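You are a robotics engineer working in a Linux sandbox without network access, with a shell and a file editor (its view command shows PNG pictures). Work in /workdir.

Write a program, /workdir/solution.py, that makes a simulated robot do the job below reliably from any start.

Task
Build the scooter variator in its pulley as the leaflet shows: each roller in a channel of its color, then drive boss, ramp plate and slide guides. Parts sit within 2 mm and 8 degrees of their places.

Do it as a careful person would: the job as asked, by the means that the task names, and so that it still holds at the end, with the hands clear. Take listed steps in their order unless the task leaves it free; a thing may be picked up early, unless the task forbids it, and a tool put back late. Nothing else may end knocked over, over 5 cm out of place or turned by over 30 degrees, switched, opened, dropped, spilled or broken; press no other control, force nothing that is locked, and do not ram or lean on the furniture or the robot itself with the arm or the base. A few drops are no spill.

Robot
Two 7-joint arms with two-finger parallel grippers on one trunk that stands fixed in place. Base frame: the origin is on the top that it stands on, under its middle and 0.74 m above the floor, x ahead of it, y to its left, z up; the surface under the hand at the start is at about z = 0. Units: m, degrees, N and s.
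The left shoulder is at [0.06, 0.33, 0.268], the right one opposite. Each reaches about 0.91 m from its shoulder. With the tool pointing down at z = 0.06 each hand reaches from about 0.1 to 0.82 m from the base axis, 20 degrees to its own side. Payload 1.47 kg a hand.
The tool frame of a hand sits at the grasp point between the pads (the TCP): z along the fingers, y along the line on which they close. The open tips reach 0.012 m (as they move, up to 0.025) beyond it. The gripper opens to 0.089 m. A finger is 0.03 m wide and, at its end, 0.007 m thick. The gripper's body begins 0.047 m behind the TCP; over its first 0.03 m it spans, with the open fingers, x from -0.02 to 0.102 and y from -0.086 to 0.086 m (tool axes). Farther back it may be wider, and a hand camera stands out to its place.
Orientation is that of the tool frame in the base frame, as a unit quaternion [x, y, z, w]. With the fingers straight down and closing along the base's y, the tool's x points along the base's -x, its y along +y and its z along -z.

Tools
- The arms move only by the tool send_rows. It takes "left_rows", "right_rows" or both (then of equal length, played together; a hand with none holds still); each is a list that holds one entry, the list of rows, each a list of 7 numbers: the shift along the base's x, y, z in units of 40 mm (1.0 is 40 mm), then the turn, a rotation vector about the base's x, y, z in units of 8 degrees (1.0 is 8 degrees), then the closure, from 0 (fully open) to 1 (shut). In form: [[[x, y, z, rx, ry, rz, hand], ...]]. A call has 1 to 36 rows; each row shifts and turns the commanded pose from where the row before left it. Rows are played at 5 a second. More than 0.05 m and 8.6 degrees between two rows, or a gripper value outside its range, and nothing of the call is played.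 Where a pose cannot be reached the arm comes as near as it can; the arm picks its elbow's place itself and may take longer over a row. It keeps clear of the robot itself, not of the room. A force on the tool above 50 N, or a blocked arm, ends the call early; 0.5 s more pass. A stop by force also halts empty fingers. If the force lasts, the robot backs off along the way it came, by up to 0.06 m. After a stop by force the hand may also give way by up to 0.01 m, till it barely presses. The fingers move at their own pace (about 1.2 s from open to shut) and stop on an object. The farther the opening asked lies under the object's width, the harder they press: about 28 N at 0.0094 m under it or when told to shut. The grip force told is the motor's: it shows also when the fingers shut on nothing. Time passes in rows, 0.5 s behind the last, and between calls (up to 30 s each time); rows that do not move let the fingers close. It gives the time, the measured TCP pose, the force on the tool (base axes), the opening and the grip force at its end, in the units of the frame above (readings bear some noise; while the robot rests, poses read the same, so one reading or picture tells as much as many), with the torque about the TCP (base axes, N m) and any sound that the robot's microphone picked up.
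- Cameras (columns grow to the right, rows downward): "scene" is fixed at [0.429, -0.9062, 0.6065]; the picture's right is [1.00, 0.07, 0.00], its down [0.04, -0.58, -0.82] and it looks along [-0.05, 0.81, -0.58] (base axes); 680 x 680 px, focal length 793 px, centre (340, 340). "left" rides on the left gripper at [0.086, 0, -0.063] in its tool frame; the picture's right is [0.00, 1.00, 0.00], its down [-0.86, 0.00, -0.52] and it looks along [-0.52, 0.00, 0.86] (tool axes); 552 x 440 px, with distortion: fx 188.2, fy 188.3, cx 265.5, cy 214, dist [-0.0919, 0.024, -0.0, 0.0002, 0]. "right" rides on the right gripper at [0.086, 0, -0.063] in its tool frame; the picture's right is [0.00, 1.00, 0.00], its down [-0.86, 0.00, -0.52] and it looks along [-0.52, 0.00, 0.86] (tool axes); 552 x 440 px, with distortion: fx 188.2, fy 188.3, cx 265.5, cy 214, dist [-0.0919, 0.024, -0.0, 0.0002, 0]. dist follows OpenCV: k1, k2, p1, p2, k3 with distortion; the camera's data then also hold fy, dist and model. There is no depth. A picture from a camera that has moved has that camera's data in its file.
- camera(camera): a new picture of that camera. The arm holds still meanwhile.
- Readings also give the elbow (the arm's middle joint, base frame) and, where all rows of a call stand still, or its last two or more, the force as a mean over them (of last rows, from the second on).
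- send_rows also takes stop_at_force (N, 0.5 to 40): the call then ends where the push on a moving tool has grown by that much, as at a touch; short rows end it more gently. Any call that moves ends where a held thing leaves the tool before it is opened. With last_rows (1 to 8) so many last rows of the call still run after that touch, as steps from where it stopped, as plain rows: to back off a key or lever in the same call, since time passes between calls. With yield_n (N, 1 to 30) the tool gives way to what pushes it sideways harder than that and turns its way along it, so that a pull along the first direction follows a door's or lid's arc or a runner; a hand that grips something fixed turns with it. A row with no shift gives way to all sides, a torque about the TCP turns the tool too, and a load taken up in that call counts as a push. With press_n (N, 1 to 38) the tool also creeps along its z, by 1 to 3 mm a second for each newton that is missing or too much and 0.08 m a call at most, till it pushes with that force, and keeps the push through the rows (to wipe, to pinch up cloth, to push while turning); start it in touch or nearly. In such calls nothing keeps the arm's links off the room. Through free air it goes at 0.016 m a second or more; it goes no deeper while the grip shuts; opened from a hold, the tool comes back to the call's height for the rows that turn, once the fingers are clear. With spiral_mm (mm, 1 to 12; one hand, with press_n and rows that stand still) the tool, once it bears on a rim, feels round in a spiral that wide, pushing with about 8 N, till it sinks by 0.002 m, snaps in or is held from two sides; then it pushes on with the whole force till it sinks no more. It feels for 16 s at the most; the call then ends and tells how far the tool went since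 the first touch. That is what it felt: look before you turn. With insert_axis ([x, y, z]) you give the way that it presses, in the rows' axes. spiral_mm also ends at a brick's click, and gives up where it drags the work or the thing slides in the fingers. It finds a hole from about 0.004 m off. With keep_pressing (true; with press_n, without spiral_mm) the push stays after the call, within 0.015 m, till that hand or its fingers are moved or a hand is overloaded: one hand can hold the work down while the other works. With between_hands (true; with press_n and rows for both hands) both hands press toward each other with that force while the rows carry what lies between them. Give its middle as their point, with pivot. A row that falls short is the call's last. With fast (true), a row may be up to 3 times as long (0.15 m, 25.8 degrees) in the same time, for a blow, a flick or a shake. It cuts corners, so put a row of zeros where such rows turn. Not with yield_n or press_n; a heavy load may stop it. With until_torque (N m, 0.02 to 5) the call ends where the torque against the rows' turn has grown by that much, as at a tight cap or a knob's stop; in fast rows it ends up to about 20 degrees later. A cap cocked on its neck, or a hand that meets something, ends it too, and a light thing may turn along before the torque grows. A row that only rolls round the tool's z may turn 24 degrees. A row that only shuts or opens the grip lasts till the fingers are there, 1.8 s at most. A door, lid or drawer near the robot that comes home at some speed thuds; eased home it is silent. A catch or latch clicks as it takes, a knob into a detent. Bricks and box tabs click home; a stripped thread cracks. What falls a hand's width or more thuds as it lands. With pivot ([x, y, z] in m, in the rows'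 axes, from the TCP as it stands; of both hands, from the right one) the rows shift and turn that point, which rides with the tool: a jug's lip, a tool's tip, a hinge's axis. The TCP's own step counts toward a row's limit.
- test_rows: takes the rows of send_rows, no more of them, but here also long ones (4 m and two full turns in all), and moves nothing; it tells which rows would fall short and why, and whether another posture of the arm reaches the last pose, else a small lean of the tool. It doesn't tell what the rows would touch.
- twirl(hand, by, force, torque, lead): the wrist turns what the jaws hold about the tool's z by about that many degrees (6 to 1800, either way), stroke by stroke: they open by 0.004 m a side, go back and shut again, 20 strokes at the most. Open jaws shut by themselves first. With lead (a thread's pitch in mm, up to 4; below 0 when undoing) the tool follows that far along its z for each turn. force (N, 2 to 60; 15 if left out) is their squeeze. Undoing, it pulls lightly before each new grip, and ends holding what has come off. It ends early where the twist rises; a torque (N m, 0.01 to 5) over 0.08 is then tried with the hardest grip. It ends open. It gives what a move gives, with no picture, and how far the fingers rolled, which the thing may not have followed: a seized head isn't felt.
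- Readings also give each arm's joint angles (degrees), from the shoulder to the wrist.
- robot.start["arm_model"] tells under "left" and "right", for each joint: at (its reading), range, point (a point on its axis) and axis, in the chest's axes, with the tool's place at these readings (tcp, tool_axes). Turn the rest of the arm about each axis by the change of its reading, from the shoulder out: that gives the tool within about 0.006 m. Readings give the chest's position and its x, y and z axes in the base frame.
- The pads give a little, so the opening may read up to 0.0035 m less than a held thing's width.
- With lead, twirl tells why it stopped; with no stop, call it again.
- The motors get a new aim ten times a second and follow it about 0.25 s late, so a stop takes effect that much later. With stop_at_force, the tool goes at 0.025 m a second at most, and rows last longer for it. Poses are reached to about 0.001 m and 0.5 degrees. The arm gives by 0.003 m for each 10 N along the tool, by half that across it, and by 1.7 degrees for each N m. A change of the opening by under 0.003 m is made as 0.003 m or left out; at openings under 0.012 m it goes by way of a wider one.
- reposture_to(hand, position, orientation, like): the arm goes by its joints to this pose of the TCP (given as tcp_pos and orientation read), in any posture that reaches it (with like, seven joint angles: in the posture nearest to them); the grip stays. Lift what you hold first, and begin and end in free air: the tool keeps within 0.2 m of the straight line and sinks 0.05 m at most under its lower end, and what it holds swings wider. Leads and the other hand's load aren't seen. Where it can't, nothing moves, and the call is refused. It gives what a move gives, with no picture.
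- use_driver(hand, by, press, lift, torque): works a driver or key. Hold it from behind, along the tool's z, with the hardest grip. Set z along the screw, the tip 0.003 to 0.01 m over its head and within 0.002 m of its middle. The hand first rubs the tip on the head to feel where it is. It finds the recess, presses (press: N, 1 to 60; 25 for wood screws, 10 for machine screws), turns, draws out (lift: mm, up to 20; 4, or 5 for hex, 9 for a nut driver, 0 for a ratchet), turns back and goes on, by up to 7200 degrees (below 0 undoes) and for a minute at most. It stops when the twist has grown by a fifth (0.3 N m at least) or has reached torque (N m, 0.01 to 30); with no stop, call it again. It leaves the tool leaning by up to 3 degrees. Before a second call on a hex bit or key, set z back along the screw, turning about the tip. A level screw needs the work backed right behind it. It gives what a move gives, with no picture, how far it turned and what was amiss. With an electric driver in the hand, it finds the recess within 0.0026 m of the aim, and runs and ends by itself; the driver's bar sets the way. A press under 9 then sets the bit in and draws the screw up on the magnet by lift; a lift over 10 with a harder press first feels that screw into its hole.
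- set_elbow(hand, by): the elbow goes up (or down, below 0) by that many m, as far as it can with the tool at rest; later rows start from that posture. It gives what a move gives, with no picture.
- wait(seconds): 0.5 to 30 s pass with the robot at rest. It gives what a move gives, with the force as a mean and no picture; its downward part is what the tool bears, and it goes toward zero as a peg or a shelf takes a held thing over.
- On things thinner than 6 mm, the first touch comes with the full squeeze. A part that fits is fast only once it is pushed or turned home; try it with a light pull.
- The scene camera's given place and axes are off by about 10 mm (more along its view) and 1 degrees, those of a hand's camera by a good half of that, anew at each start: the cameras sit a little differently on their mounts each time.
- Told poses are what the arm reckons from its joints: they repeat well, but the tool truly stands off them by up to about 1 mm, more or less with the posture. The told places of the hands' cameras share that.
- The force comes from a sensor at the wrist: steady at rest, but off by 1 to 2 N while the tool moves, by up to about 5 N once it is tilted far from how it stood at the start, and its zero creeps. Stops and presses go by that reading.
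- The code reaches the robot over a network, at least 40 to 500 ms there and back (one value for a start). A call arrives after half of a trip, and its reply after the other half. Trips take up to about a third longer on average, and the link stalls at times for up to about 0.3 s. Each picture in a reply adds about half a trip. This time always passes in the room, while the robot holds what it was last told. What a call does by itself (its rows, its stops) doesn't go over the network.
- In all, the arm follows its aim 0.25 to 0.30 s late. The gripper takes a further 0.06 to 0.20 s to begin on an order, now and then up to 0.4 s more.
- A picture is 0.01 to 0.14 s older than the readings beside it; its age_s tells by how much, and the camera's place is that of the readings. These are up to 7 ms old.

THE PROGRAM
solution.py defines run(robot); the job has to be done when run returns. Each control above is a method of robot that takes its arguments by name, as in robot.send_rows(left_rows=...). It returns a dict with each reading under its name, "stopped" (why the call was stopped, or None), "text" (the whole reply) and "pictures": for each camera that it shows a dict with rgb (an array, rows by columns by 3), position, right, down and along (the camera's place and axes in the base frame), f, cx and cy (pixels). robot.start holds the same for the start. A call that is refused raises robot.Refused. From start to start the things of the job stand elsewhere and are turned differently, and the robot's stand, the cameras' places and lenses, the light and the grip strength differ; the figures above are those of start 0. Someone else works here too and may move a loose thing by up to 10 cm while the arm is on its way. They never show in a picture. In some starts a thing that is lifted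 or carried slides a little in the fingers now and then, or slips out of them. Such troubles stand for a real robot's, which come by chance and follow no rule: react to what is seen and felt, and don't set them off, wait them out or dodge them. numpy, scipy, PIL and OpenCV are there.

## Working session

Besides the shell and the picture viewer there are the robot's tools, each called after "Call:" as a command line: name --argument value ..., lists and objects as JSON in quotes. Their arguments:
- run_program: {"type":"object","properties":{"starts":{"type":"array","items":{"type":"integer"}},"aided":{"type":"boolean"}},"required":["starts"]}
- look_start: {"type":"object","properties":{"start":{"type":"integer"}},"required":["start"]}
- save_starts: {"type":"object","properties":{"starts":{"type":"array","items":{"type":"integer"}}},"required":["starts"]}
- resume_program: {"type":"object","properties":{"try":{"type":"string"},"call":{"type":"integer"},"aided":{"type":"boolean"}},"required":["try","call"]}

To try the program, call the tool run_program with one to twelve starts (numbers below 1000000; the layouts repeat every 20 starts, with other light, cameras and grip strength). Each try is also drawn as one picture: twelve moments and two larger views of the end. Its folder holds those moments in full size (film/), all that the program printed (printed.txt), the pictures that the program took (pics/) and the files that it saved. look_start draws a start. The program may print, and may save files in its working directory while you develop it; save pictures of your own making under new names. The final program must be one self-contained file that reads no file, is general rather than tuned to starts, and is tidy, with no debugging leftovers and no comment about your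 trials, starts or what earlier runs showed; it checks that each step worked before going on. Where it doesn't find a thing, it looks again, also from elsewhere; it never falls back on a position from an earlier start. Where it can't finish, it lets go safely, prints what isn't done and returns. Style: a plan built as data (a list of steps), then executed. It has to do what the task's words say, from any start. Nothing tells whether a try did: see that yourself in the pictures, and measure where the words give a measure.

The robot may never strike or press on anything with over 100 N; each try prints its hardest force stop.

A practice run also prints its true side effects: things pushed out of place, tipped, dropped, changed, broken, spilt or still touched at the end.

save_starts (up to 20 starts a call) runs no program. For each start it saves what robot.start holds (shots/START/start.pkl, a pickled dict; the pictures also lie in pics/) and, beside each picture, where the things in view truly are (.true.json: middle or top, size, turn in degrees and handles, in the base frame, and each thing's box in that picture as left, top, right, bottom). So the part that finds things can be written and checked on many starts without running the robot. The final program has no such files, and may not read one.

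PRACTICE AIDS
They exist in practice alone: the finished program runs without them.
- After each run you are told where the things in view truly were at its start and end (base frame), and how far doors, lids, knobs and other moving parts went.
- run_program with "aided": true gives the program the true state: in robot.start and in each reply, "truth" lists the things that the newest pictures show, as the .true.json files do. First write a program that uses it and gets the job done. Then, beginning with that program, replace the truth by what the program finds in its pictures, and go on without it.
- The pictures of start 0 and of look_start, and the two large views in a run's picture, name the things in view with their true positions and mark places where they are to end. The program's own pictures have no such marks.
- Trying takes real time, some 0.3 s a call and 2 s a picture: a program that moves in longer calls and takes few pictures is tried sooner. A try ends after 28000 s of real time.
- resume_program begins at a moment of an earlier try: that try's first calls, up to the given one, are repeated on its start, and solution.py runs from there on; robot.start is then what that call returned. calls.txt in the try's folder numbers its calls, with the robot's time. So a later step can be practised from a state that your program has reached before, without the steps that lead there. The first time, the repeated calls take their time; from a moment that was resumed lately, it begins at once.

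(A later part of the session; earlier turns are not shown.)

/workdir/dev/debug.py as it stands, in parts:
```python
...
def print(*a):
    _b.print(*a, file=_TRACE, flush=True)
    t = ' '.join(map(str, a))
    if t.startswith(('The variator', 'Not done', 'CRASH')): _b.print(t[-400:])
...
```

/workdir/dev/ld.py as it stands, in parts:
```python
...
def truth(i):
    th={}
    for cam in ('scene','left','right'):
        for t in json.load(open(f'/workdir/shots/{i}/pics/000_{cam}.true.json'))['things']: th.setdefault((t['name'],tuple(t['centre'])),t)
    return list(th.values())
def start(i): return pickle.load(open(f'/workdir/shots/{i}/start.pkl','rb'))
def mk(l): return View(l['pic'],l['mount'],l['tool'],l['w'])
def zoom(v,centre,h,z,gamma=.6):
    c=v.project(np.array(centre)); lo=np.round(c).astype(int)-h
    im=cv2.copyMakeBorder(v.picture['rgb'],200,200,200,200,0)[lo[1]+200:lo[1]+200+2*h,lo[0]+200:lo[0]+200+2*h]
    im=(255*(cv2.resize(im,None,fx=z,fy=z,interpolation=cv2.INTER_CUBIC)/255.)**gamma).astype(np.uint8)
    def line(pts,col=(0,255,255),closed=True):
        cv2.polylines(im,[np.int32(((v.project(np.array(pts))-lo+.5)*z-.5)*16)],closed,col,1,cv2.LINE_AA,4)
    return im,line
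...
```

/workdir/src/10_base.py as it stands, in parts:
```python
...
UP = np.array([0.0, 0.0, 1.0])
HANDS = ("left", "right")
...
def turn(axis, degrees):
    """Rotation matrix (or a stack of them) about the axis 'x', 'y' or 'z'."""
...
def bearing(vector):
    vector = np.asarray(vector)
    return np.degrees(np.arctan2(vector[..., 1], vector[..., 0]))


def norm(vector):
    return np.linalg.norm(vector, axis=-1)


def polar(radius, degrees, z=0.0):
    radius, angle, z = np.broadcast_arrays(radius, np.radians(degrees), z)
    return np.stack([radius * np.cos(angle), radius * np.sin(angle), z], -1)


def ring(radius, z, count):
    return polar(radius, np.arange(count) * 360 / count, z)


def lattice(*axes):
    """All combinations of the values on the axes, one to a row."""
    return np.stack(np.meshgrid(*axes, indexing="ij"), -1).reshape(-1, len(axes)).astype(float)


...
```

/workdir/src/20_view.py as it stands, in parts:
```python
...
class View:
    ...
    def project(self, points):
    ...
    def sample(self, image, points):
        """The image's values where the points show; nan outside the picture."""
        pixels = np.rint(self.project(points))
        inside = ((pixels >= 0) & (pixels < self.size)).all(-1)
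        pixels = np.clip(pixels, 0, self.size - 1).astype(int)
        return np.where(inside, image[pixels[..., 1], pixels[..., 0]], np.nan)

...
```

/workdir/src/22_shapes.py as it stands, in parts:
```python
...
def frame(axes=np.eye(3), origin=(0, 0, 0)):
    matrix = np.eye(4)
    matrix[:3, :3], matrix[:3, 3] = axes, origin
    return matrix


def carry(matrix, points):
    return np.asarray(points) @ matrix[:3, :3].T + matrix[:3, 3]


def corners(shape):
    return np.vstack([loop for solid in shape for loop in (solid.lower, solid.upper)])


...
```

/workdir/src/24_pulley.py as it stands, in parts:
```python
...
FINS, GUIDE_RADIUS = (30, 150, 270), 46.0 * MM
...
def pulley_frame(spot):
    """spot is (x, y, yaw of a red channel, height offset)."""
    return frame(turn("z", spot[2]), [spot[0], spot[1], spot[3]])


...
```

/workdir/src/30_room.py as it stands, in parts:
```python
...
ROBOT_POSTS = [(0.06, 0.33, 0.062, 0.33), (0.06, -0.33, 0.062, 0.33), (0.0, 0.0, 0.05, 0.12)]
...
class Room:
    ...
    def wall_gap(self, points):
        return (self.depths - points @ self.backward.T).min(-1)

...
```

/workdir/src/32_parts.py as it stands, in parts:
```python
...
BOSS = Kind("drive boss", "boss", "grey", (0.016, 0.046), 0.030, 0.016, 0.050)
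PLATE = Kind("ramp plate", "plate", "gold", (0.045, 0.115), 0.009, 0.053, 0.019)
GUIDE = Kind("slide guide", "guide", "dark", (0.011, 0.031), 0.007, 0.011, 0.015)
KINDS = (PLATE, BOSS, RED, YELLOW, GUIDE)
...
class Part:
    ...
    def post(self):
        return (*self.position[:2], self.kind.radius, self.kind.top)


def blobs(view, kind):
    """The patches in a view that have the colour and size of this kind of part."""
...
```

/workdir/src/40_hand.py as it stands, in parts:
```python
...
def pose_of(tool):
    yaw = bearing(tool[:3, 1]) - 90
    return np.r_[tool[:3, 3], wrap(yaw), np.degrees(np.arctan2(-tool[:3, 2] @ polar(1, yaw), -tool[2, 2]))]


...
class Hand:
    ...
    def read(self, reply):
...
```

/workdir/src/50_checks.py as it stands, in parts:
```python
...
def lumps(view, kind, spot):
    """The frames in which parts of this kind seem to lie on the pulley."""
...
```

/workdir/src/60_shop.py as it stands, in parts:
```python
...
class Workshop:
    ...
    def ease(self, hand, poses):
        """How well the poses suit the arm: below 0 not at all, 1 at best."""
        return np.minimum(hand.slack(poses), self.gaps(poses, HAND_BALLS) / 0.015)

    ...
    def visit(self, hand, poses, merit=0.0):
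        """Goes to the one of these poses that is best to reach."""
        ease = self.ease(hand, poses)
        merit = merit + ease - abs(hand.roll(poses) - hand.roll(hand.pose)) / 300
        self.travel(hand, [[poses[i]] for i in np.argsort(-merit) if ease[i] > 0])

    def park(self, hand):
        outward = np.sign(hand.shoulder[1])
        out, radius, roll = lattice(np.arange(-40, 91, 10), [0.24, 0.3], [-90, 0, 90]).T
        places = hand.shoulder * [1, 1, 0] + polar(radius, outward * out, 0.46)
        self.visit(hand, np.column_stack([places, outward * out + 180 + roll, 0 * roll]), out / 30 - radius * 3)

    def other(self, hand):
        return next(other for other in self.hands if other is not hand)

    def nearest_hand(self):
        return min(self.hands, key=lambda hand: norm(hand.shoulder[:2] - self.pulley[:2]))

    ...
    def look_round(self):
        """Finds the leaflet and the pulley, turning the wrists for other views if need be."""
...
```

```bash
cd /workdir && awk '/state at call 106/,/state at call 197/' runs/023_start0/printed.txt | grep -v -E "hypoth|tilted" | cut -c1-170; echo ======; awk '/state at call 133/,/state at call 172/' runs/023_start10/printed.txt | grep -v -E "hypoth|tilted" | cut -c1-170;  awk '/state at call 259/,/recover/' runs/023_start10/printed.txt | grep -v -E "hypoth|tilted" | cut -c1-170; awk '/state at call 420/,/recover/' runs/023_start10/printed.txt | grep -v -E "hypoth|tilted" | cut -c1-170
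```

```text
    [state at call 106, cpu 8]
    choices [(4.1, [0.26, 0.06], 'right', True), (4.1, [0.25, -0.02], 'right', True), (4.0, [0.33, -0.02], 'right', True)]
    [pic 20 examine]
    [pic 21 examine]
    examined [258.9  57.5  23. ] 0.6 [258.4  58.1  17.6] 132.5 up [ 0. -1.  0.] 0.081
    choices [(4.3, [0.26, 0.06], 'right', True), (3.6, [0.26, 0.06], 'left', True), (1.0, [0.26, 0.06], 'right', False)]
    [pic 22 pick]
    again [-0.  -0.1 -0.5] 0.0 grasp [-47.   0.] 0.015 0.028999999999999998
    gripped 0.0 [-0.3 -0.1  0.3] [-0.1  0.2  0.3]
yellow roller at 60 degrees: the fingers missed the yellow roller
    [pic 23 recover]
    [pic 24 review]
    pulley [-0.78 -0.24 -0.02 -0.24] 127.0
yellow roller at 60 degrees
    [state at call 130, cpu 10]
    choices [(4.0, [0.25, -0.02], 'right', True), (4.0, [0.33, -0.02], 'right', True), (3.7, [0.23, 0.03], 'right', True)]
    [pic 25 examine]
    [pic 26 examine]
    examined [252.8 -16.6  20.4] 0.0 [253.1 -17.1  19.4] 133.0 up [ 0. -1.  0.] 0.03
    choices [(4.3, [0.25, -0.02], 'right', True), (3.6, [0.25, -0.02], 'left', True), (1.0, [0.25, -0.02], 'right', False)]
    [pic 27 pick]
    again [-0.   0.   0.2] 0.025 grasp [-47.   0.] 0.015 0.028999999999999998
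    gripped 0.0148 [-0.4 -0.3  0.3] [-0.2  0.2  0.4]
    [pic 28 seat_straight] held [0.  0.5 0.5] tilt 91
    pulley [ 0.49 -0.54 -0.18  0.53] 53.0
    down [ 0.4 -0.2  1.9 -0.4 -0.3] [0.  0.1 0.2]
    [pic 29 review]
    pulley [-0.58  1.08 -2.41 -0.47] 124.0
    roller? [1.   0.75 0.  ]
yellow roller at 60 degrees
    [state at call 159, cpu 13]
    choices [(4.0, [0.33, -0.02], 'right', True), (3.7, [0.23, 0.03], 'right', True), (3.3, [0.33, -0.02], 'left', True)]
    [pic 30 examine]
    [pic 31 examine]
    examined [327.6 -18.1  22.6] 0.3 [327.9 -18.9  20.5] 132.9 up [ 0. -1.  0.] 0.043
    choices [(4.3, [0.33, -0.02], 'right', True), (3.6, [0.33, -0.02], 'left', True), (1.0, [0.33, -0.02], 'right', False)]
    [pic 32 pick]
    again [-0.1 -0.  -0.2] 0.009 grasp [-47.   0.] 0.015 0.028999999999999998
    gripped 0.0151 [ 0.1 -0.1  0.3] [-0.2  0.4  0.2]
    [pic 33 seat_straight] held [-0.8 -0.1 -0.6] tilt 89
    pulley [ 0.21 -0.56 -0.08  0.15] 47.0
    down [-1.1  0.4  5.8 -0.2  0. ] [-0.6  0.8  1.3]
yellow roller at 60 degrees: the yellow roller does not go in
    set down [  0.24   -0.1     0.036 330.      0.   ] [ 0.4  0.3 -0.1]
    [pic 34 recover]
    [pic 35 review]
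    pulley [-0.29  0.61  0.09  0.16] 124.0
    roller? [1.   0.79 0.  ]
    roller? [0.   0.36 0.  ]
yellow roller at 180 degrees
    [state at call 197, cpu 16]
======
    [state at call 133, cpu 10]
    choices [(3.9, [0.34, 0.3], 'left', True), (3.8, [0.3, 0.37], 'left', True), (2.9, [0.34, 0.3], 'right', True)]
    [pic 25 examine]
    [pic 26 examine]
    examined [340.1 301.3  19.7] 0.7 [340.  302.   17.6] 72.6 up [ 0.   -0.99  0.14] 0.059
    choices [(4.4, [0.34, 0.3], 'left', True), (3.3, [0.34, 0.3], 'right', True), (1.0, [0.34, 0.3], 'left', False)]
    [pic 27 pick]
    again [-0.1  0.   1.4] 0.021 grasp [253.   0.] 0.015 0.028999999999999998
    gripped 0.015 [ 0.2 -0.1  0.1] [ 0.2 -0.1  0.9]
    [pic 28 seat_straight] held [-0.1  0.4  2. ] tilt 90
    pulley [ 0.66  0.13 -0.03  0.  ] 110.0
    down [-0.   0.2  4.1  0.2 -0.1] [ 0.2 -0.6  0.1]
yellow roller at 180 degrees: the yellow roller does not go in
    set down [  0.18    0.05    0.036 180.      0.   ] [ 0.7 -0.8  1.8]
    [pic 29 recover]
    [pic 30 review]
    pulley [-0.51  0.12  1.26 -0.24] 129.0
    roller? [1.   0.79 0.  ]
    boss? 0.07291667 0.1736111
yellow roller at 180 degrees
    [state at call 172, cpu 12]
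    [state at call 259, cpu 24]
    choices [(3.9, [0.38, -0.18], 'left', True), (3.2, [0.38, -0.18], 'right', True), (-0.1, [0.38, -0.18], 'left', False)]
    [pic 46 examine]
    [pic 47 examine]
    examined [ 379.3 -181.1    5.8] 0.2 [ 386.1 -177.8   -1.8] 41.2 up [0. 0. 1.] 0.155
    choices [(4.9, [0.39, -0.18], 'left', True), (4.2, [0.39, -0.18], 'right', True), (0.8, [0.39, -0.18], 'left', False)]
    [pic 48 pick]
    again [-0.1  0.   0.2] 0.187 grasp [41.  0.] 0.032 0.046
    gripped 0.0309 [-0.2  0.1 -0.1] [ 0.5 -0.2  0.7]
    [pic 49 seat_plate] held [ 0.5  0.1 -0.4] tilt 0
    pulley [0.11 0.05 0.06 0.33] 35.0
    plate 55 2.18 72.1
    down [ 0.1  0.1  0.5 -0.  -0.2] [-0.5 -0.8  0. ]
    [pic 50 seat_plate] held [-0.7  0.7  0.4] tilt 3
    pulley [ 0.2  -0.14  2.95  0.33] 38.0
    plate 27 3.15 45.9
ramp plate: the ramp plate does not go in
    set down [ 0.181  0.021  0.035 30.     0.   ] [-0.2 -0.6  0.3]
    [pic 51 recover]
    [state at call 420, cpu 37]
    choices [(3.1, [0.16, -0.13], 'left', True), (1.6, [0.16, -0.13], 'right', True), (-0.4, [0.16, -0.13], 'left', False)]
    [pic 75 examine]
    [pic 76 examine]
    examined [ 163.2 -129.7    7. ] 0.2 [ 162.6 -129.6   -0.6] -151.6 up [0. 0. 1.] 0.088
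    choices [(4.7, [0.16, -0.13], 'left', True), (3.4, [0.16, -0.13], 'right', True), (1.0, [0.16, -0.13], 'left', False)]
    [pic 77 pick]
    again [-0.1 -0.  -1.3] 0.095 grasp [-152.    0.] 0.017 0.031
    gripped 0.0167 [ 0.5 -0.8 -0. ] [ 0.2 -0.3  0.6]
    [pic 78 seat_guide] held [-0.1 -0.4 -0. ] tilt 0
    pulley [ 0.27 -0.25  0.04  0.22] 59.0
    notch 37 -0.28
      slide True [-1.6  0.4 11.7] [-0.2  0.5  2.4]
      slide True [-1.2 -0.1 11.6] [-0.6  0.9  2.4]
      slide True [-0.5  0.8 11.5] [-0.1  0.7  2.1]
      slide True [-2.7 -0.3 11.8] [-0.2  0.9  2.8]
slide guide at 150 degrees: the slide guide does not go in
    set down [  0.182   0.049   0.032 150.      0.   ] [ 0.6 -0.5 -0.1]
    [pic 79 recover]
```

```bash
cd /workdir && cat > dev/vw.py <<'E'
import pickle,sys,cv2,numpy as np
def load(run,name='log.pkl'):
    import glob
    run=str(run); r,_,s=run.partition('.')
    return pickle.load(open(glob.glob(f'/workdir/runs/{int(r):03d}_start{s or "*"}/{name}')[0],'rb'))
def mont(ims,n,path='/tmp/a.png'):
    ims=list(ims)
    while len(ims)%n: ims.append(np.zeros_like(ims[0]))
    cv2.imwrite(path,np.vstack([np.hstack(ims[i:i+n]) for i in range(0,len(ims),n)])[:,:,::-1])
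def crop(im,cx,cy,h,z,gamma=1):
    c=cv2.getRectSubPix(im,(2*h,2*h),(cx,cy))
    c=cv2.resize(c,None,fx=z,fy=z,interpolation=cv2.INTER_CUBIC)
    return (255*(c/255.)**gamma).astype(np.uint8)
E
cat > /tmp/t.py <<'E'
exec(open('/workdir/dev/ld.py').read())
ims=[]
for run,i in (('23.0',33),('23.10',28),('23.10',78),('23.10',88),('23.10',49),('23.10',50)):
    l=load(run)[i]; v=mk(l); k=[k for k in KINDS if k.name==l['load'][0]][0]
    w=l['tool']@l['load'][1]
    big=k is PLATE
    im,line=zoom(v,carry(w,corners(k.solids)).mean(0)-0.012*UP*(not big),*((100,2.5) if big else (50,5)))
    for s in k.solids: line(carry(w,s.upper)); line(carry(w,s.lower),(255,0,255))
    F=pulley_frame(l['pulley'])
    for a in FINS: line(carry(F@frame(turn('z',a)),[(0.046,-0.0015,.06),(0.0575,-0.0015,.06),(0.0575,0.0015,.06),(0.046,0.0015,.06)]),(0,255,0))
    ims.append(im)
    P=[t for t in l['truth'] if t['name']=='variator pulley']
    print(run,i,l['pulley'].round(4),P and (P[0]['centre'],P[0]['yaw']),pose_of(l['tool']).round(3),l['mount'].round(4))
mont(ims,3)
E
python3 /tmp/t.py
```

```text
23.0 33 [ 0.358  -0.2081 82.2419 -0.0007] ([0.358, -0.208, 0.035], -38.0) [  0.325  -0.182   0.107 -38.029  -0.041] [-0.0027 -0.0045  0.0001  0.0991  0.3929 -0.456 ]
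23.10 28 [ 0.3057  0.1497 33.2315 -0.0002] ([0.305, 0.15, 0.035], -87.0) [   0.271    0.126    0.108 -146.645   -0.11 ] [-0.0001  0.001   0.0056 -0.2724  0.3898 -0.202 ]
23.10 78 [ 0.3062  0.1493 37.4457 -0.0003] ([0.305, 0.15, 0.035], -82.0) [   0.26     0.144    0.103 -172.548    0.214] [-0.0001  0.001   0.0056 -0.2724  0.3898 -0.202 ]
23.10 88 [ 0.3067  0.1489 37.452  -0.0004] ([0.305, 0.15, 0.035], -82.0) [  0.335   0.112   0.104 127.28   -0.205] [-0.0001  0.001   0.0056 -0.2724  0.3898 -0.202 ]
23.10 49 [ 0.306   0.149  32.9415 -0.0004] ([0.305, 0.149, 0.035], -87.0) [ 0.305  0.148  0.107 62.929 -0.233] [-0.0001  0.001   0.0056 -0.2724  0.3898 -0.202 ]
23.10 50 [ 0.3061  0.1491 33.0031 -0.0001] ([0.305, 0.149, 0.035], -84.0) [ 0.306  0.151  0.081 62.929 -0.174] [-0.0001  0.001   0.0056 -0.2724  0.3898 -0.202 ]
```

View /tmp/a.png

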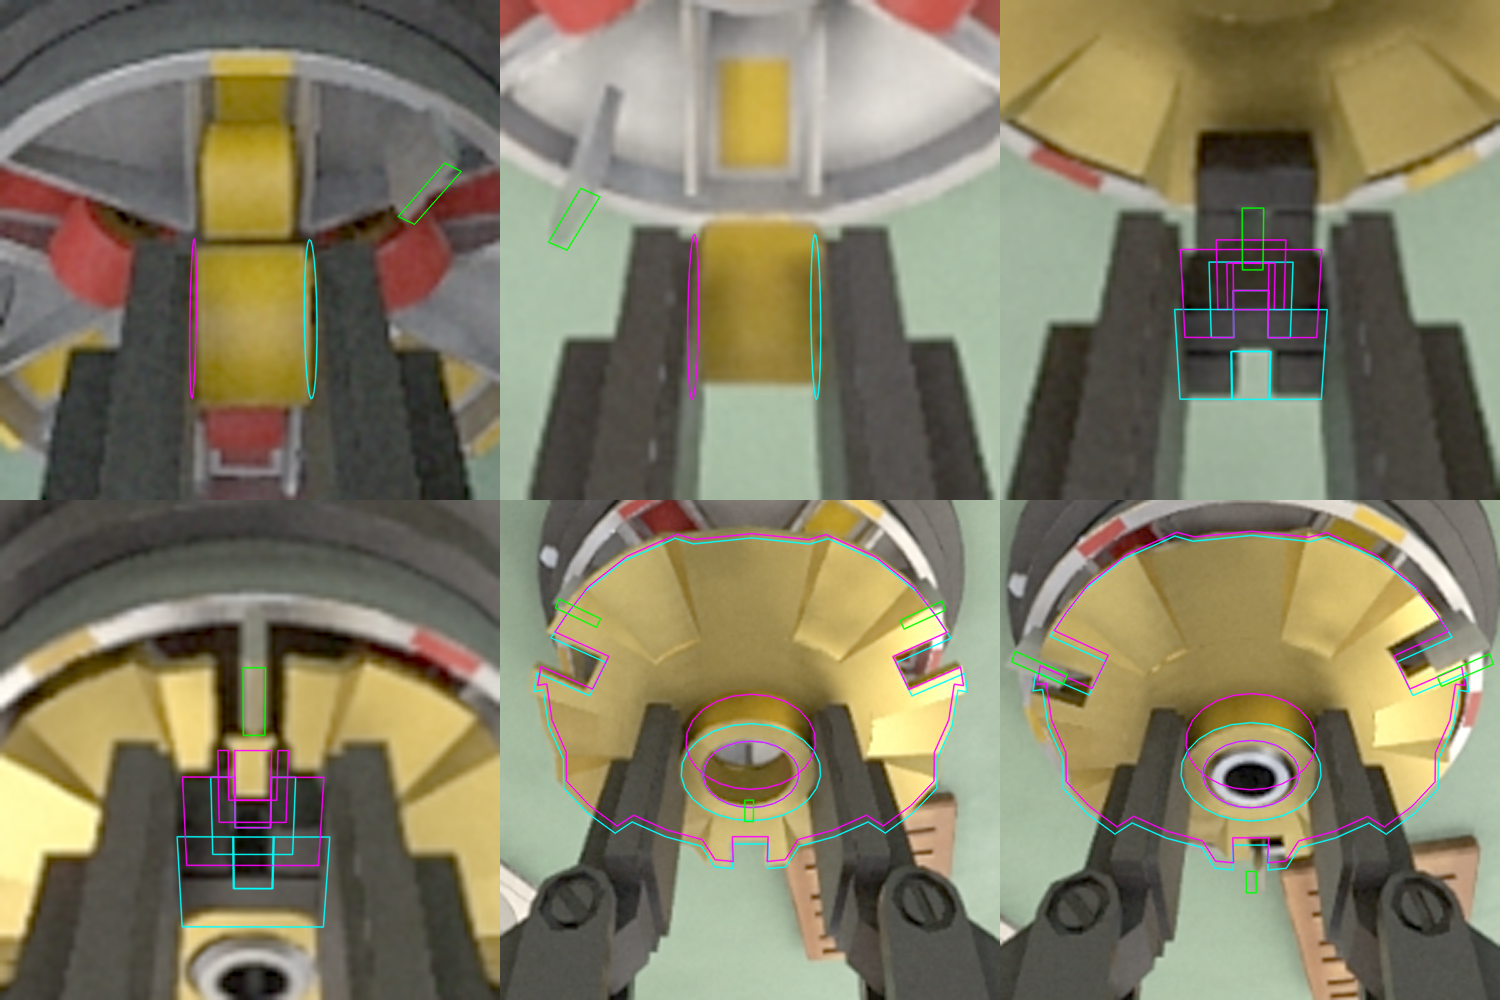

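```bash
cd /workdir && for s in 0 9 10; do grep -E "held|down \[" runs/023_start$s/printed.txt | grep -v "set down" | paste - - | head -9 | cut -c1-150; done; cat > /tmp/t.py <<'E'
exec(open('/workdir/dev/ld.py').read())
ims=[]
for run in ('23.10','23.9'):
  for i,l in enumerate(load(run)):
    if l['tag']=='review' and l['done']>=8 and len(ims)<6:
        v=mk(l); f=list(lumps(v,GUIDE,l['pulley']))
        print(run,i,[(carry(np.linalg.inv(pulley_frame(l['pulley'])),w[:3,3])*1000).round(0).tolist() for w in f])
        im,line=zoom(v,carry(pulley_frame(l['pulley']),[0,0,0.055]),125,2,1)
        for w in f: line(carry(w,ring(0.006,0.008,12)))
        ims.append(im)
mont(ims,3)
E
python3 /tmp/t.py
```

```text
    [pic 8 seat_straight] held [-0.6 -0.4 -0.3] tilt 90	    down [ 0.2  0.2 -0.1 -0.2 -0. ] [-0.5 -0.1  1.1]
    [pic 13 seat_straight] held [-0.9  0.5 -0.3] tilt 91	    down [ 0.3 -0.6  0.3 -0.   0.1] [-0.2  0.3  0.2]
    [pic 18 seat_straight] held [ 0.2  0.3 -0.2] tilt 90	    down [ 0.2 -0.   2.2 -0.1 -0.1] [-0.2  0.2  0.1]
    [pic 28 seat_straight] held [0.  0.5 0.5] tilt 91	    down [ 0.4 -0.2  1.9 -0.4 -0.3] [0.  0.1 0.2]
    [pic 33 seat_straight] held [-0.8 -0.1 -0.6] tilt 89	    down [-1.1  0.4  5.8 -0.2  0. ] [-0.6  0.8  1.3]
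    [pic 39 seat_straight] held [-0.1 -0.2  1.8] tilt 90	    down [-0.2 -0.5 -0.3  0.2  0.1] [-0.5  0.3  0.3]
    [pic 44 seat_straight] held [0.5 0.2 0.4] tilt 90	    down [-0.4 -0.4  0.5 -0.1 -0. ] [-0.4  0.5  0.3]
    [call 273 STOP] stopped in row 5 (right hand): the held thing left the tool; the commanded pose is now the measured one	
    [pic 8 seat_straight] held [ 0.8  0.1 -0.5] tilt 90	    down [ 0.2  0.6 -0.1  0.   0.1] [-0.3 -0.4 -0.1]
    [pic 13 seat_straight] held [-0.3 -0.2 -0.1] tilt 90	    down [-0.6  0.4 -0.6  0.2 -0.1] [ 0.1 -0.2  0.1]
    [pic 18 seat_straight] held [-0.2 -0.5  0.6] tilt 90	    down [-0.5 -0.1  2.   0.   0.2] [0.  0.2 0.2]
    [pic 23 seat_straight] held [-0.8 -0.4 -0.2] tilt 90	    down [ 0.6  0.3  2.  -0.  -0.3] [-0.1  0.5 -0.1]
    [call 151 STOP] stopped in row 26 (left hand): the held thing left the tool; the commanded pose is now the measured one	    [pic 33 seat_straight]
    down [ 0.  -0.  -0.1  0.1  0.1] [ 0.   0.4 -0.1]	    [pic 38 seat_straight] held [-1.   0.5  0.4] tilt 90
    down [-0.4  0.3  0.1 -0.1 -0.3] [0.4 0.2 0.5]	    [call 238 STOP] stopped in row 7 (left hand): the held thing left the tool; the commanded pose i
    [pic 49 seat_straight] held [-0.7  0.4 -0.2] tilt 1	    down [-0.2 -0.2  0.6  0.1 -0.1] [-1.4  0.5  2. ]
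    [pic 54 seat_plate] held [-0.8  0.3 -0.3] tilt 0	    down [ 0.1  0.1  0.6 -0.2  0. ] [ 0.2  0.5 -1.5]
    [pic 8 seat_straight] held [ 0.7 -0.1 -0.3] tilt 90	    down [-0.1  0.4 -0.1  0.2 -0.1] [ 1.2 -0.1  0.3]
    [pic 13 seat_straight] held [-0.2 -0.4  0.6] tilt 90	    down [-0.8 -0.5 -0.1  0.4  0.1] [ 0.4 -0.4 -0.1]
    [pic 18 seat_straight] held [ 0.5 -0.1 -0.1] tilt 90	    down [-0.2  0.1  2.  -0.  -0.2] [ 0.2 -0.5 -0.1]
    [pic 23 seat_straight] held [-0.2 -0.2  0.2] tilt 90	    down [ 0.6 -0.   0.1  0.1 -0.1] [ 0.6 -0.5  0.8]
    [pic 28 seat_straight] held [-0.1  0.4  2. ] tilt 90	    down [-0.   0.2  4.1  0.2 -0.1] [ 0.2 -0.6  0.1]
    [pic 34 seat_straight] held [-0.2 -0.1 -0.4] tilt 90	    down [ 0.2 -0.3  2.1 -0.  -0.4] [ 0.  -0.7  0.2]
    [pic 39 seat_straight] held [-0.3  0.2  0.4] tilt 90	    down [-0.2 -0.2  0.2  0.1 -0.1] [ 0.4 -0.2  0.3]
    [pic 44 seat_straight] held [ 1.2 -0.3 -0.9] tilt 1	    down [-0.7  0.1  0.1 -0.1  0.1] [2.  2.  1.8]
    [pic 49 seat_plate] held [ 0.5  0.1 -0.4] tilt 0	    down [ 0.1  0.1  0.5 -0.  -0.2] [-0.5 -0.8  0. ]
23.10 65 [[41.0, 21.0, 51.0]]
23.10 72 [[36.0, 21.0, 52.0]]
23.10 80 [[-35.0, 19.0, 52.0], [38.0, 20.0, 52.0]]
23.10 89 [[-38.0, 21.0, 51.0], [1.0, -46.0, 51.0], [37.0, 21.0, 51.0]]
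23.9 72 [[34.0, 21.0, 52.0]]
23.9 81 [[-41.0, 21.0, 52.0], [32.0, 23.0, 52.0]]
```

View /tmp/a.png

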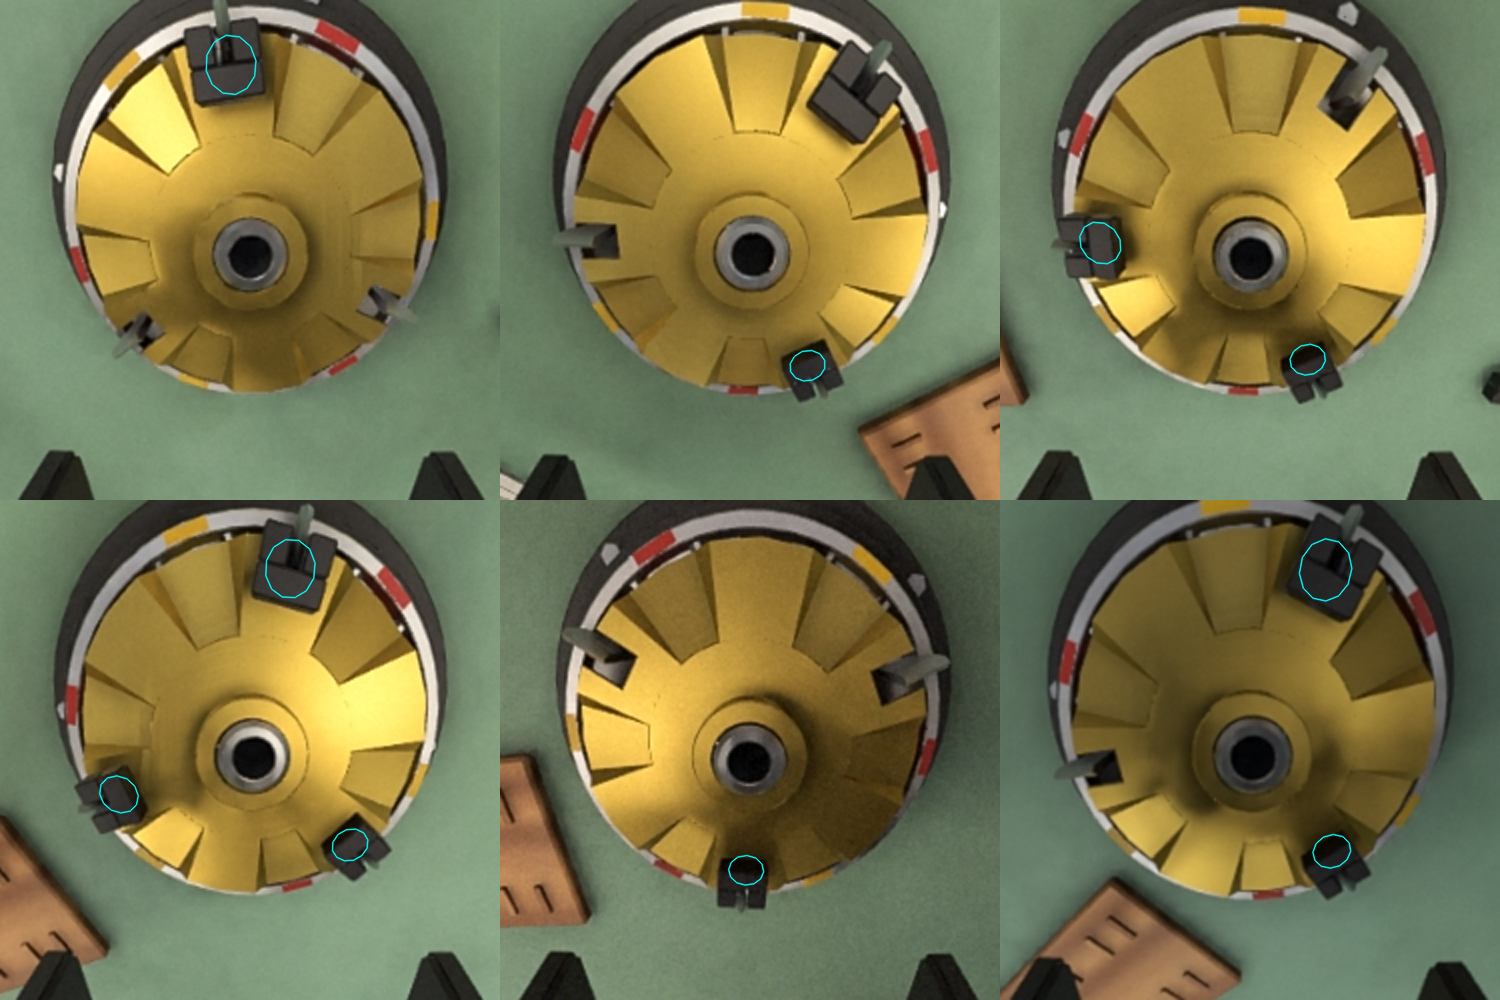

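```bash
cd /workdir && cat > /tmp/t.py <<'E'
exec(open('/workdir/dev/ld.py').read())
ims=[]
L=load('23.0')
for i in (49,51,52):
    v=mk(L[i]); im=v.picture['rgb'].copy()
    p=v.project(np.array([0.494,-0.133,0.015])); cv2.circle(im,tuple(np.int32(p)),40,(255,0,255),1)
    print(i,[(b.position.round(3),round(b.doubt,2)) for b in blobs(v,BOSS)])
    ims.append(im)
L=load('23.9'); g=np.array([0.065,0.119,0.008]); c=[]
for i,l in enumerate(L):
    if any(t['name']=='slide guide' and norm(t['centre']-g)<.01 for t in l['truth'] or []):
        v=mk(l); c.append((round(float(norm(v.position-g)),2),i,l['tag'],[(b.position.round(3).tolist(),round(b.doubt,2)) for b in blobs(v,GUIDE) if norm(b.position-g)<.05]))
c.sort(); print(len(c),c[:12])
for _,i,_,_ in c[:3]:
    v=mk(L[i]); im=v.picture['rgb'].copy(); cv2.circle(im,tuple(np.int32(v.project(g))),20,(255,0,255),1); ims.append(im)
mont(ims,3)
E
python3 /tmp/t.py; awk '/state at call 287/,/state at call 289/' runs/023_start0/printed.txt | cut -c1-250
```

```text
49 [(array([ 0.493, -0.137,  0.03 ]), np.float64(0.58))]
51 [(array([ 0.494, -0.135,  0.03 ]), np.float64(0.32))]
52 [(array([ 0.39 , -0.164,  0.03 ]), np.float64(1.77))]
56 [(0.13, 88, 'pick', [([0.064, 0.119, 0.007], np.float64(0.13))]), (0.15, 86, 'examine', [([0.064, 0.119, 0.007], np.float64(0.15))]), (0.17, 52, 'examine', [([0.069, 0.118, 0.007], np.float64(1.48))]), (0.17, 87, 'examine', [([0.064, 0.118, 0.007], np.float64(0.17))]), (0.18, 53, 'pick', [([0.064, 0.116, 0.007], np.float64(0.74))]), (0.24, 70, 'pick', []), (0.29, 83, 'guide_sits', []), (0.31, 80, 'seat_guide', []), (0.32, 68, 'examine', []), (0.33, 60, 'calibrate', []), (0.33, 65, 'examine', [([0.064, 0.119, 0.007], np.float64(0.54))]), (0.33, 73, 'guide_sits', [([0.062, 0.117, 0.007], np.float64(0.52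))])]
    [state at call 287, cpu 33]
    choices [(-0.7, [0.14, -0.3], 'left', False), (-1.1, [0.09, 0.25], 'right', False), (-1.4, [0.14, -0.3], 'right', False)]
drive boss: the left hand finds no way
drive boss
    [state at call 289, cpu 36]
```

View /tmp/a.png

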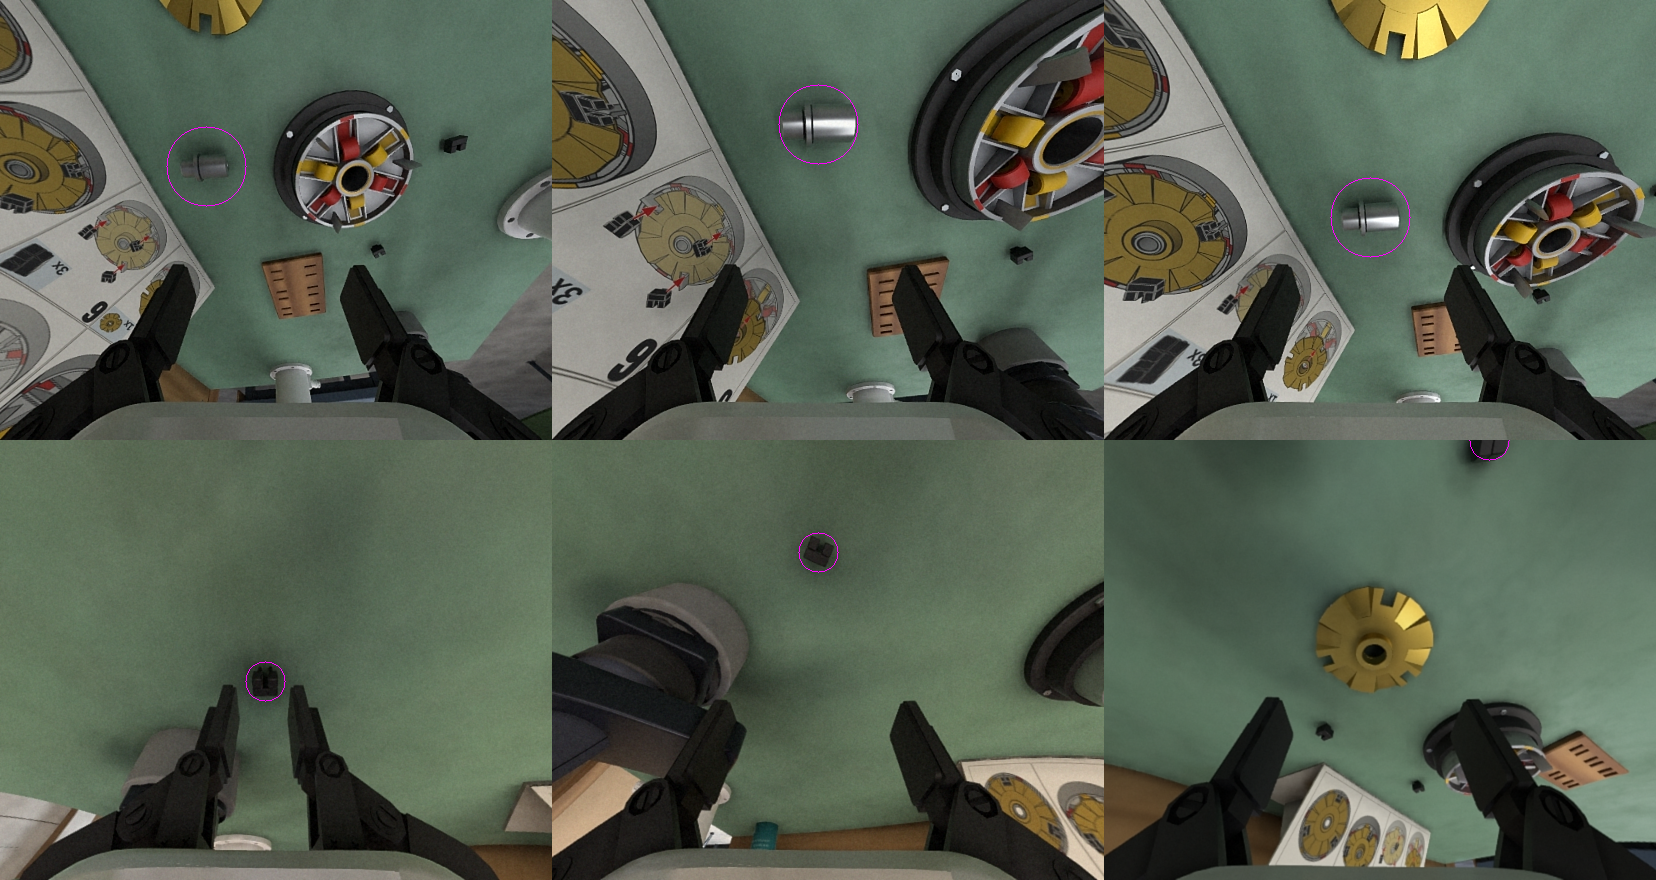

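```bash
cd /workdir && awk '/pic 86 /,/pic 100 /' runs/023_start9/printed.txt | cut -c1-200; python3 - <<'E'
exec(open('/workdir/dev/ld.py').read())
L=load('23.9')
for i in range(86,len(L),1):
    g=[(t['centre'],t['tilt']) for t in L[i]['truth'] if t['name']=='slide guide' and t['centre'][2]<0.05]
    if g and i<125: print(i,L[i]['tag'],g)
E
```

```text
    [pic 86 examine]
    [pic 87 examine]
    hypotheses [(0, 0.093), (0, 0.16), (0, 0.094), (1, 0.125), (1, 0.204), (2, 0.221), (1, 0.125), (3, 0.238)]
    tilted 4.4 0.089
    examined [ 63.9 119.1   8.4] 0.3 [ 64.2 119.3  -1.1] 95.8 up [0. 0. 1.] 0.093
    choices [(4.7, [0.06, 0.12], 'right', True), (2.1, [0.06, 0.12], 'left', True), (1.0, [0.06, 0.12], 'right', False)]
    [pic 88 pick]
    again [0.1 0.1 0.3] 0.048 grasp [-84.   0.] 0.017 0.031
    gripped 0.0169 [-0.2 -0.7  0.3] [ 0.4  0.3 -0.4]
    [pic 89 seat_guide] held [-0.4 -0.2  0.6] tilt 0
    pulley [-2.    0.15 -0.17  0.58] 26.0
    notch 25 0.83
      slide False [-0.4  0.1  8.1] [ 0.4 -0.2 -0.5]
      slide False [0.9 0.9 7. ] [ 0.5 -0.6 -0.1]
      slide False [1.5 1.1 3.8] [-0.1 -1.4 -0.3]
      slide False [0.5 0.4 1.1] [ 1.7  1.2 -0.4]
    [pic 90 review] plate r1.0 z55 tilt0 yaw0; guide r45.1 z56 tilt0 yaw0; guide r45.2 z56 tilt0 yaw-1; guide r46.0 z56 tilt0 yaw0;
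    pulley [1.02 0.23 0.5  0.24] 60.0
    [pic 91 guide_sits]
    [pic 92 guide_sits]
    guide 30 [-0.   0.6  0.7]
    [pic 93 guide_sits]
    [pic 94 guide_sits]
    guide 150 [ 0.3  0.1 -0.1]
slide guide at 270 degrees
    [state at call 496, cpu 57]
    choices []
    [pic 95 search]
    [pic 96 search]
    [pic 97 search]
    [pic 98 search]
    [unreach] right [  0.156   0.208   0.28  180.      0.   ] 6 right hand would fall short: row 5, 6 (row 5: the arm would meet the other arm; short by 0.074 m and 20.0 degrees; no clear posture reac
    [unreach] right [  0.056   0.108   0.28  180.      0.   ] 6 right hand would fall short: row 4, 5, 6 (row 4: the arm would meet the other arm; short by 0.023 m and 5.0 degrees; no clear posture re
    [unreach] right [  0.156   0.108   0.28  180.      0.   ] 6 right hand would fall short: row 5, 6 (row 5: the arm would meet the other arm; short by 0.017 m and 5.0 degrees; no clear posture reach
    [pic 99 search]
    [pic 100 search]
86 examine [([0.065, 0.119, 0.008], 0)]
87 examine [([0.065, 0.119, 0.008], 0)]
88 pick [([0.065, 0.119, 0.008], 0)]
```

```bash
cd /workdir && cat > dev/stub.py <<'E'
exec(open('/workdir/dev/ld.py').read())
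class Stub:
    class Refused(Exception): pass
    def __init__(s,i): s.start=start(i); s.state=dict(s.start); s.n=0
    def send_rows(s,**k):
        for side in HANDS:
            for row in k.get(side+'_rows',[[]])[0]:
                s.state[side+'_tcp_pos']=np.array(s.state[side+'_tcp_pos'])+0.04*np.array(row[:3])
                s.state[side+'_orientation']=(Rotation.from_rotvec(8*np.array(row[3:6]),degrees=True)*Rotation.from_quat(s.state[side+'_orientation'])).as_quat()
        return dict(s.state,stopped=None)
    def test_rows(s,**k): return dict(text='every row is in reach')
    def camera(s,camera): return s.start
def shop_of(i):
    shop=Workshop(Stub(i)); shop.look_round()
    P=[t for t in truth(i) if t['name']=='variator pulley'][0]
    shop.pulley=np.array([*P['centre'][:2],P['yaw'],0.0])
    # the mat as the calibration views would show it: the wall is 0.48 behind the pulley
    return shop
E
cat > /tmp/t.py <<'E'
exec(open('/workdir/dev/stub.py').read())
import io,contextlib
for i in range(20):
    with contextlib.redirect_stdout(io.StringIO()): shop=shop_of(i)
    out=[]
    first=shop.nearest_hand()
    for hand in (first,shop.other(first),first):
        try: shop.park(shop.other(hand))
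        except Failed as e: out.append('PARK!')
        ok=''
        for k, roll in enumerate(np.linspace(100, -100, 5) * (1 if hand.roll(hand.pose) > 0 else -1)):
            radius, aside, twist = lattice([0.04, 0.02], np.arange(-180, 180, 30), [-30, 0, 30]).T
            places = polar(radius, 144 * k + aside, (0.115, 0.145)[k % 2]) + [*shop.pulley[:2], 0]
            poses = np.column_stack([places, bearing(places - hand.shoulder) + 180 + roll + twist, 0 * twist])
            p0=hand.pose.copy()
            try: shop.visit(hand, poses, 30 * radius - abs(aside) / 200 - abs(twist) / 100); ok+='+'
            except Failed: ok+='-' if (shop.ease(hand,poses)>0).any() else '0'
            if k==0: ok=f'{p0[:3].round(2)}'+ok
        out.append(hand.side[0]+ok)
    print(i,shop.pulley[:2],round(float(shop.room.wall_gap(np.r_[shop.pulley[:2],0])),2),*out)
E
python3 /tmp/t.py
```

```text
0 [ 0.357 -0.209] 0.49 r[ 0.4 -0.4  0.3]+++++ l[0.06 0.57 0.46]----- r[ 0.06 -0.57  0.46]+++++
1 [0.255 0.15 ] 0.48 l[0.38 0.51 0.31]+++++ r[ 0.06 -0.57  0.46]+++++ l[0.06 0.57 0.46]+++++
2 [0.305 0.15 ] 0.54 l[0.07 0.73 0.36]+++++ r[ 0.06 -0.57  0.46]+++++ l[0.06 0.57 0.46]+++++
3 [0.255 0.15 ] 0.54 l[0.37 0.5  0.33]+++++ r[ 0.06 -0.57  0.46]+++++ l[0.06 0.57 0.46]+++++
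4 [0.255 0.15 ] 0.48 l[0.35 0.38 0.34]+++++ r[ 0.06 -0.57  0.46]+++++ l[0.06 0.57 0.46]+++++
5 [ 0.357 -0.209] 0.5 r[ 0.39 -0.51  0.3 ]+++++ l[0.3  0.33 0.46]+++++ r[ 0.06 -0.57  0.46]+++++
6 [0.205 0.1  ] 0.48 l[0.32 0.43 0.37]+++++ r[ 0.06 -0.57  0.46]+++++ l[0.06 0.57 0.46]+++++
7 [0.357 0.209] 0.48 l[0.4  0.5  0.28]+++++ r[ 0.3  -0.37  0.46]+++++ l[0.06 0.57 0.46]+++++
8 [0.357 0.279] 0.49 l[0.41 0.51 0.3 ]+++++ r[ 0.3  -0.29  0.46]+++++ l[0.06 0.57 0.46]+++++
9 [0.357 0.209] 0.49 l[0.38 0.52 0.3 ]+++++ r[ 0.3  -0.37  0.46]+++++ l[0.06 0.57 0.46]+++++
10 [0.305 0.15 ] 0.48 l[0.4  0.5  0.28]+++++ r[ 0.06 -0.57  0.46]+++++ l[0.06 0.57 0.46]+++++
11 [0.205 0.15 ] 0.49 l[0.19 0.71 0.33]+++++ r[ 0.06 -0.57  0.46]+++++ l[0.06 0.57 0.46]+++++
12 [0.255 0.1  ] 0.49 l[0.42 0.48 0.27]+++++ r[ 0.06 -0.57  0.46]+++++ l[0.06 0.57 0.46]+++++
13 [ 0.357 -0.279] 0.48 r[ 0.33 -0.47  0.36]+++++ l[0.3  0.29 0.46]+++++ r[ 0.06 -0.57  0.46]+++++
14 [0.255 0.1  ] 0.48 l[0.37 0.53 0.3 ]+++++ r[ 0.06 -0.57  0.46]+++++ l[0.06 0.57 0.46]+++++
15 [0.255 0.15 ] 0.49 l[0.41 0.35 0.26]+++++ r[ 0.06 -0.57  0.46]+++++ l[0.06 0.57 0.46]+++++
16 [ 0.357 -0.279] 0.48 r[ 0.34 -0.51  0.36]+++++ l[0.3  0.29 0.46]+++++ r[ 0.06 -0.57  0.46]+++++
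17 [0.205 0.1  ] 0.49 l[0.33 0.32 0.35]+++++ r[ 0.06 -0.57  0.46]+++++ l[0.06 0.57 0.46]+++++
18 [0.205 0.1  ] 0.48 l[0.37 0.51 0.36]+++++ r[ 0.06 -0.57  0.46]+++++ l[0.06 0.57 0.46]+++++
19 [0.357 0.209] 0.47 l[0.42 0.48 0.3 ]+++++ r[ 0.3  -0.37  0.46]+++++ l[0.06 0.57 0.46]+++++
```

```bash
cd /workdir && cat > dev/evblob.py <<'E'
exec(open('/workdir/dev/ld.py').read())
import collections
if len(sys.argv)>2: exec(open(sys.argv[2]).read())
st=collections.defaultdict(lambda:[0,0,0]); miss=[]; fp=[]
for f in sorted(glob.glob('/workdir/runs/0*/log.pkl')):
    r=f.split('/')[-2]
    if int(r[:3]) not in eval(sys.argv[1]): continue
    for i,l in enumerate(pickle.load(open(f,'rb'))):
        if not l.get('truth') or l['load'] or l['pulley'] is None: continue
        v=mk(l)
        for k in (BOSS,GUIDE):
            B=[b for b in blobs(v,k) if not any(norm(b.position[:2] - post[:2]) < post[2] for post in [*ROBOT_POSTS, (*l['pulley'][:2], 0.082)])]
            T=[np.array(t['centre']) for t in l['truth'] if t['name']==k.name]
            for c in T:
                d=c-v.position
                if norm(c[:2]-l['pulley'][:2])<0.08 or d[2]/norm(d)>-0.55 or not (v.sample(v.clear,c+ring(k.radius*1.8,0,8)+0.01*UP)>0).all(): continue
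                hit=any(norm((b.position-c)[:2])<0.022 for b in B); st[k.name][0]+=1; st[k.name][1]+=hit
                if not hit: miss.append((r,i,k.name,c))
            for b in B:
                if b.doubt<1.5 and not any(norm((b.position-c)[:2])<0.03 for c in T): st[k.name][2]+=1; fp.append((r,i,k.name,b.position,b.doubt))
print({k:v for k,v in st.items()})
pickle.dump((miss,fp),open('/tmp/blob.pkl','wb'))
ims=[]
for lst in (miss,fp):
    for name in ('drive boss','slide guide'):
        sel=[m for m in lst if m[2]==name]; sel=[sel[j] for j in np.unique(np.linspace(0,len(sel)-1,10).astype(int))] if sel else []
        row=[]
        for r,i,_,c,*d in sel:
            l=load(r[:3]+'.'+r.split('start')[1])[i]; im,line=zoom(mk(l),c,40,2,0.8)
            cv2.putText(im,f'{r[1:3]}.{r.split("start")[1]}:{i} '+(f'{d[0]:.1f}' if d else ''),(2,12),0,0.45,(255,0,255),1); row.append(im)
        ims+=row+[np.zeros((160,160,3),np.uint8)]*(10-len(row))
mont(ims,10)
E
python3 dev/evblob.py "range(10,24)"
```

```text
{'drive boss': [54, 53, 185], 'slide guide': [218, 218, 199]}
```

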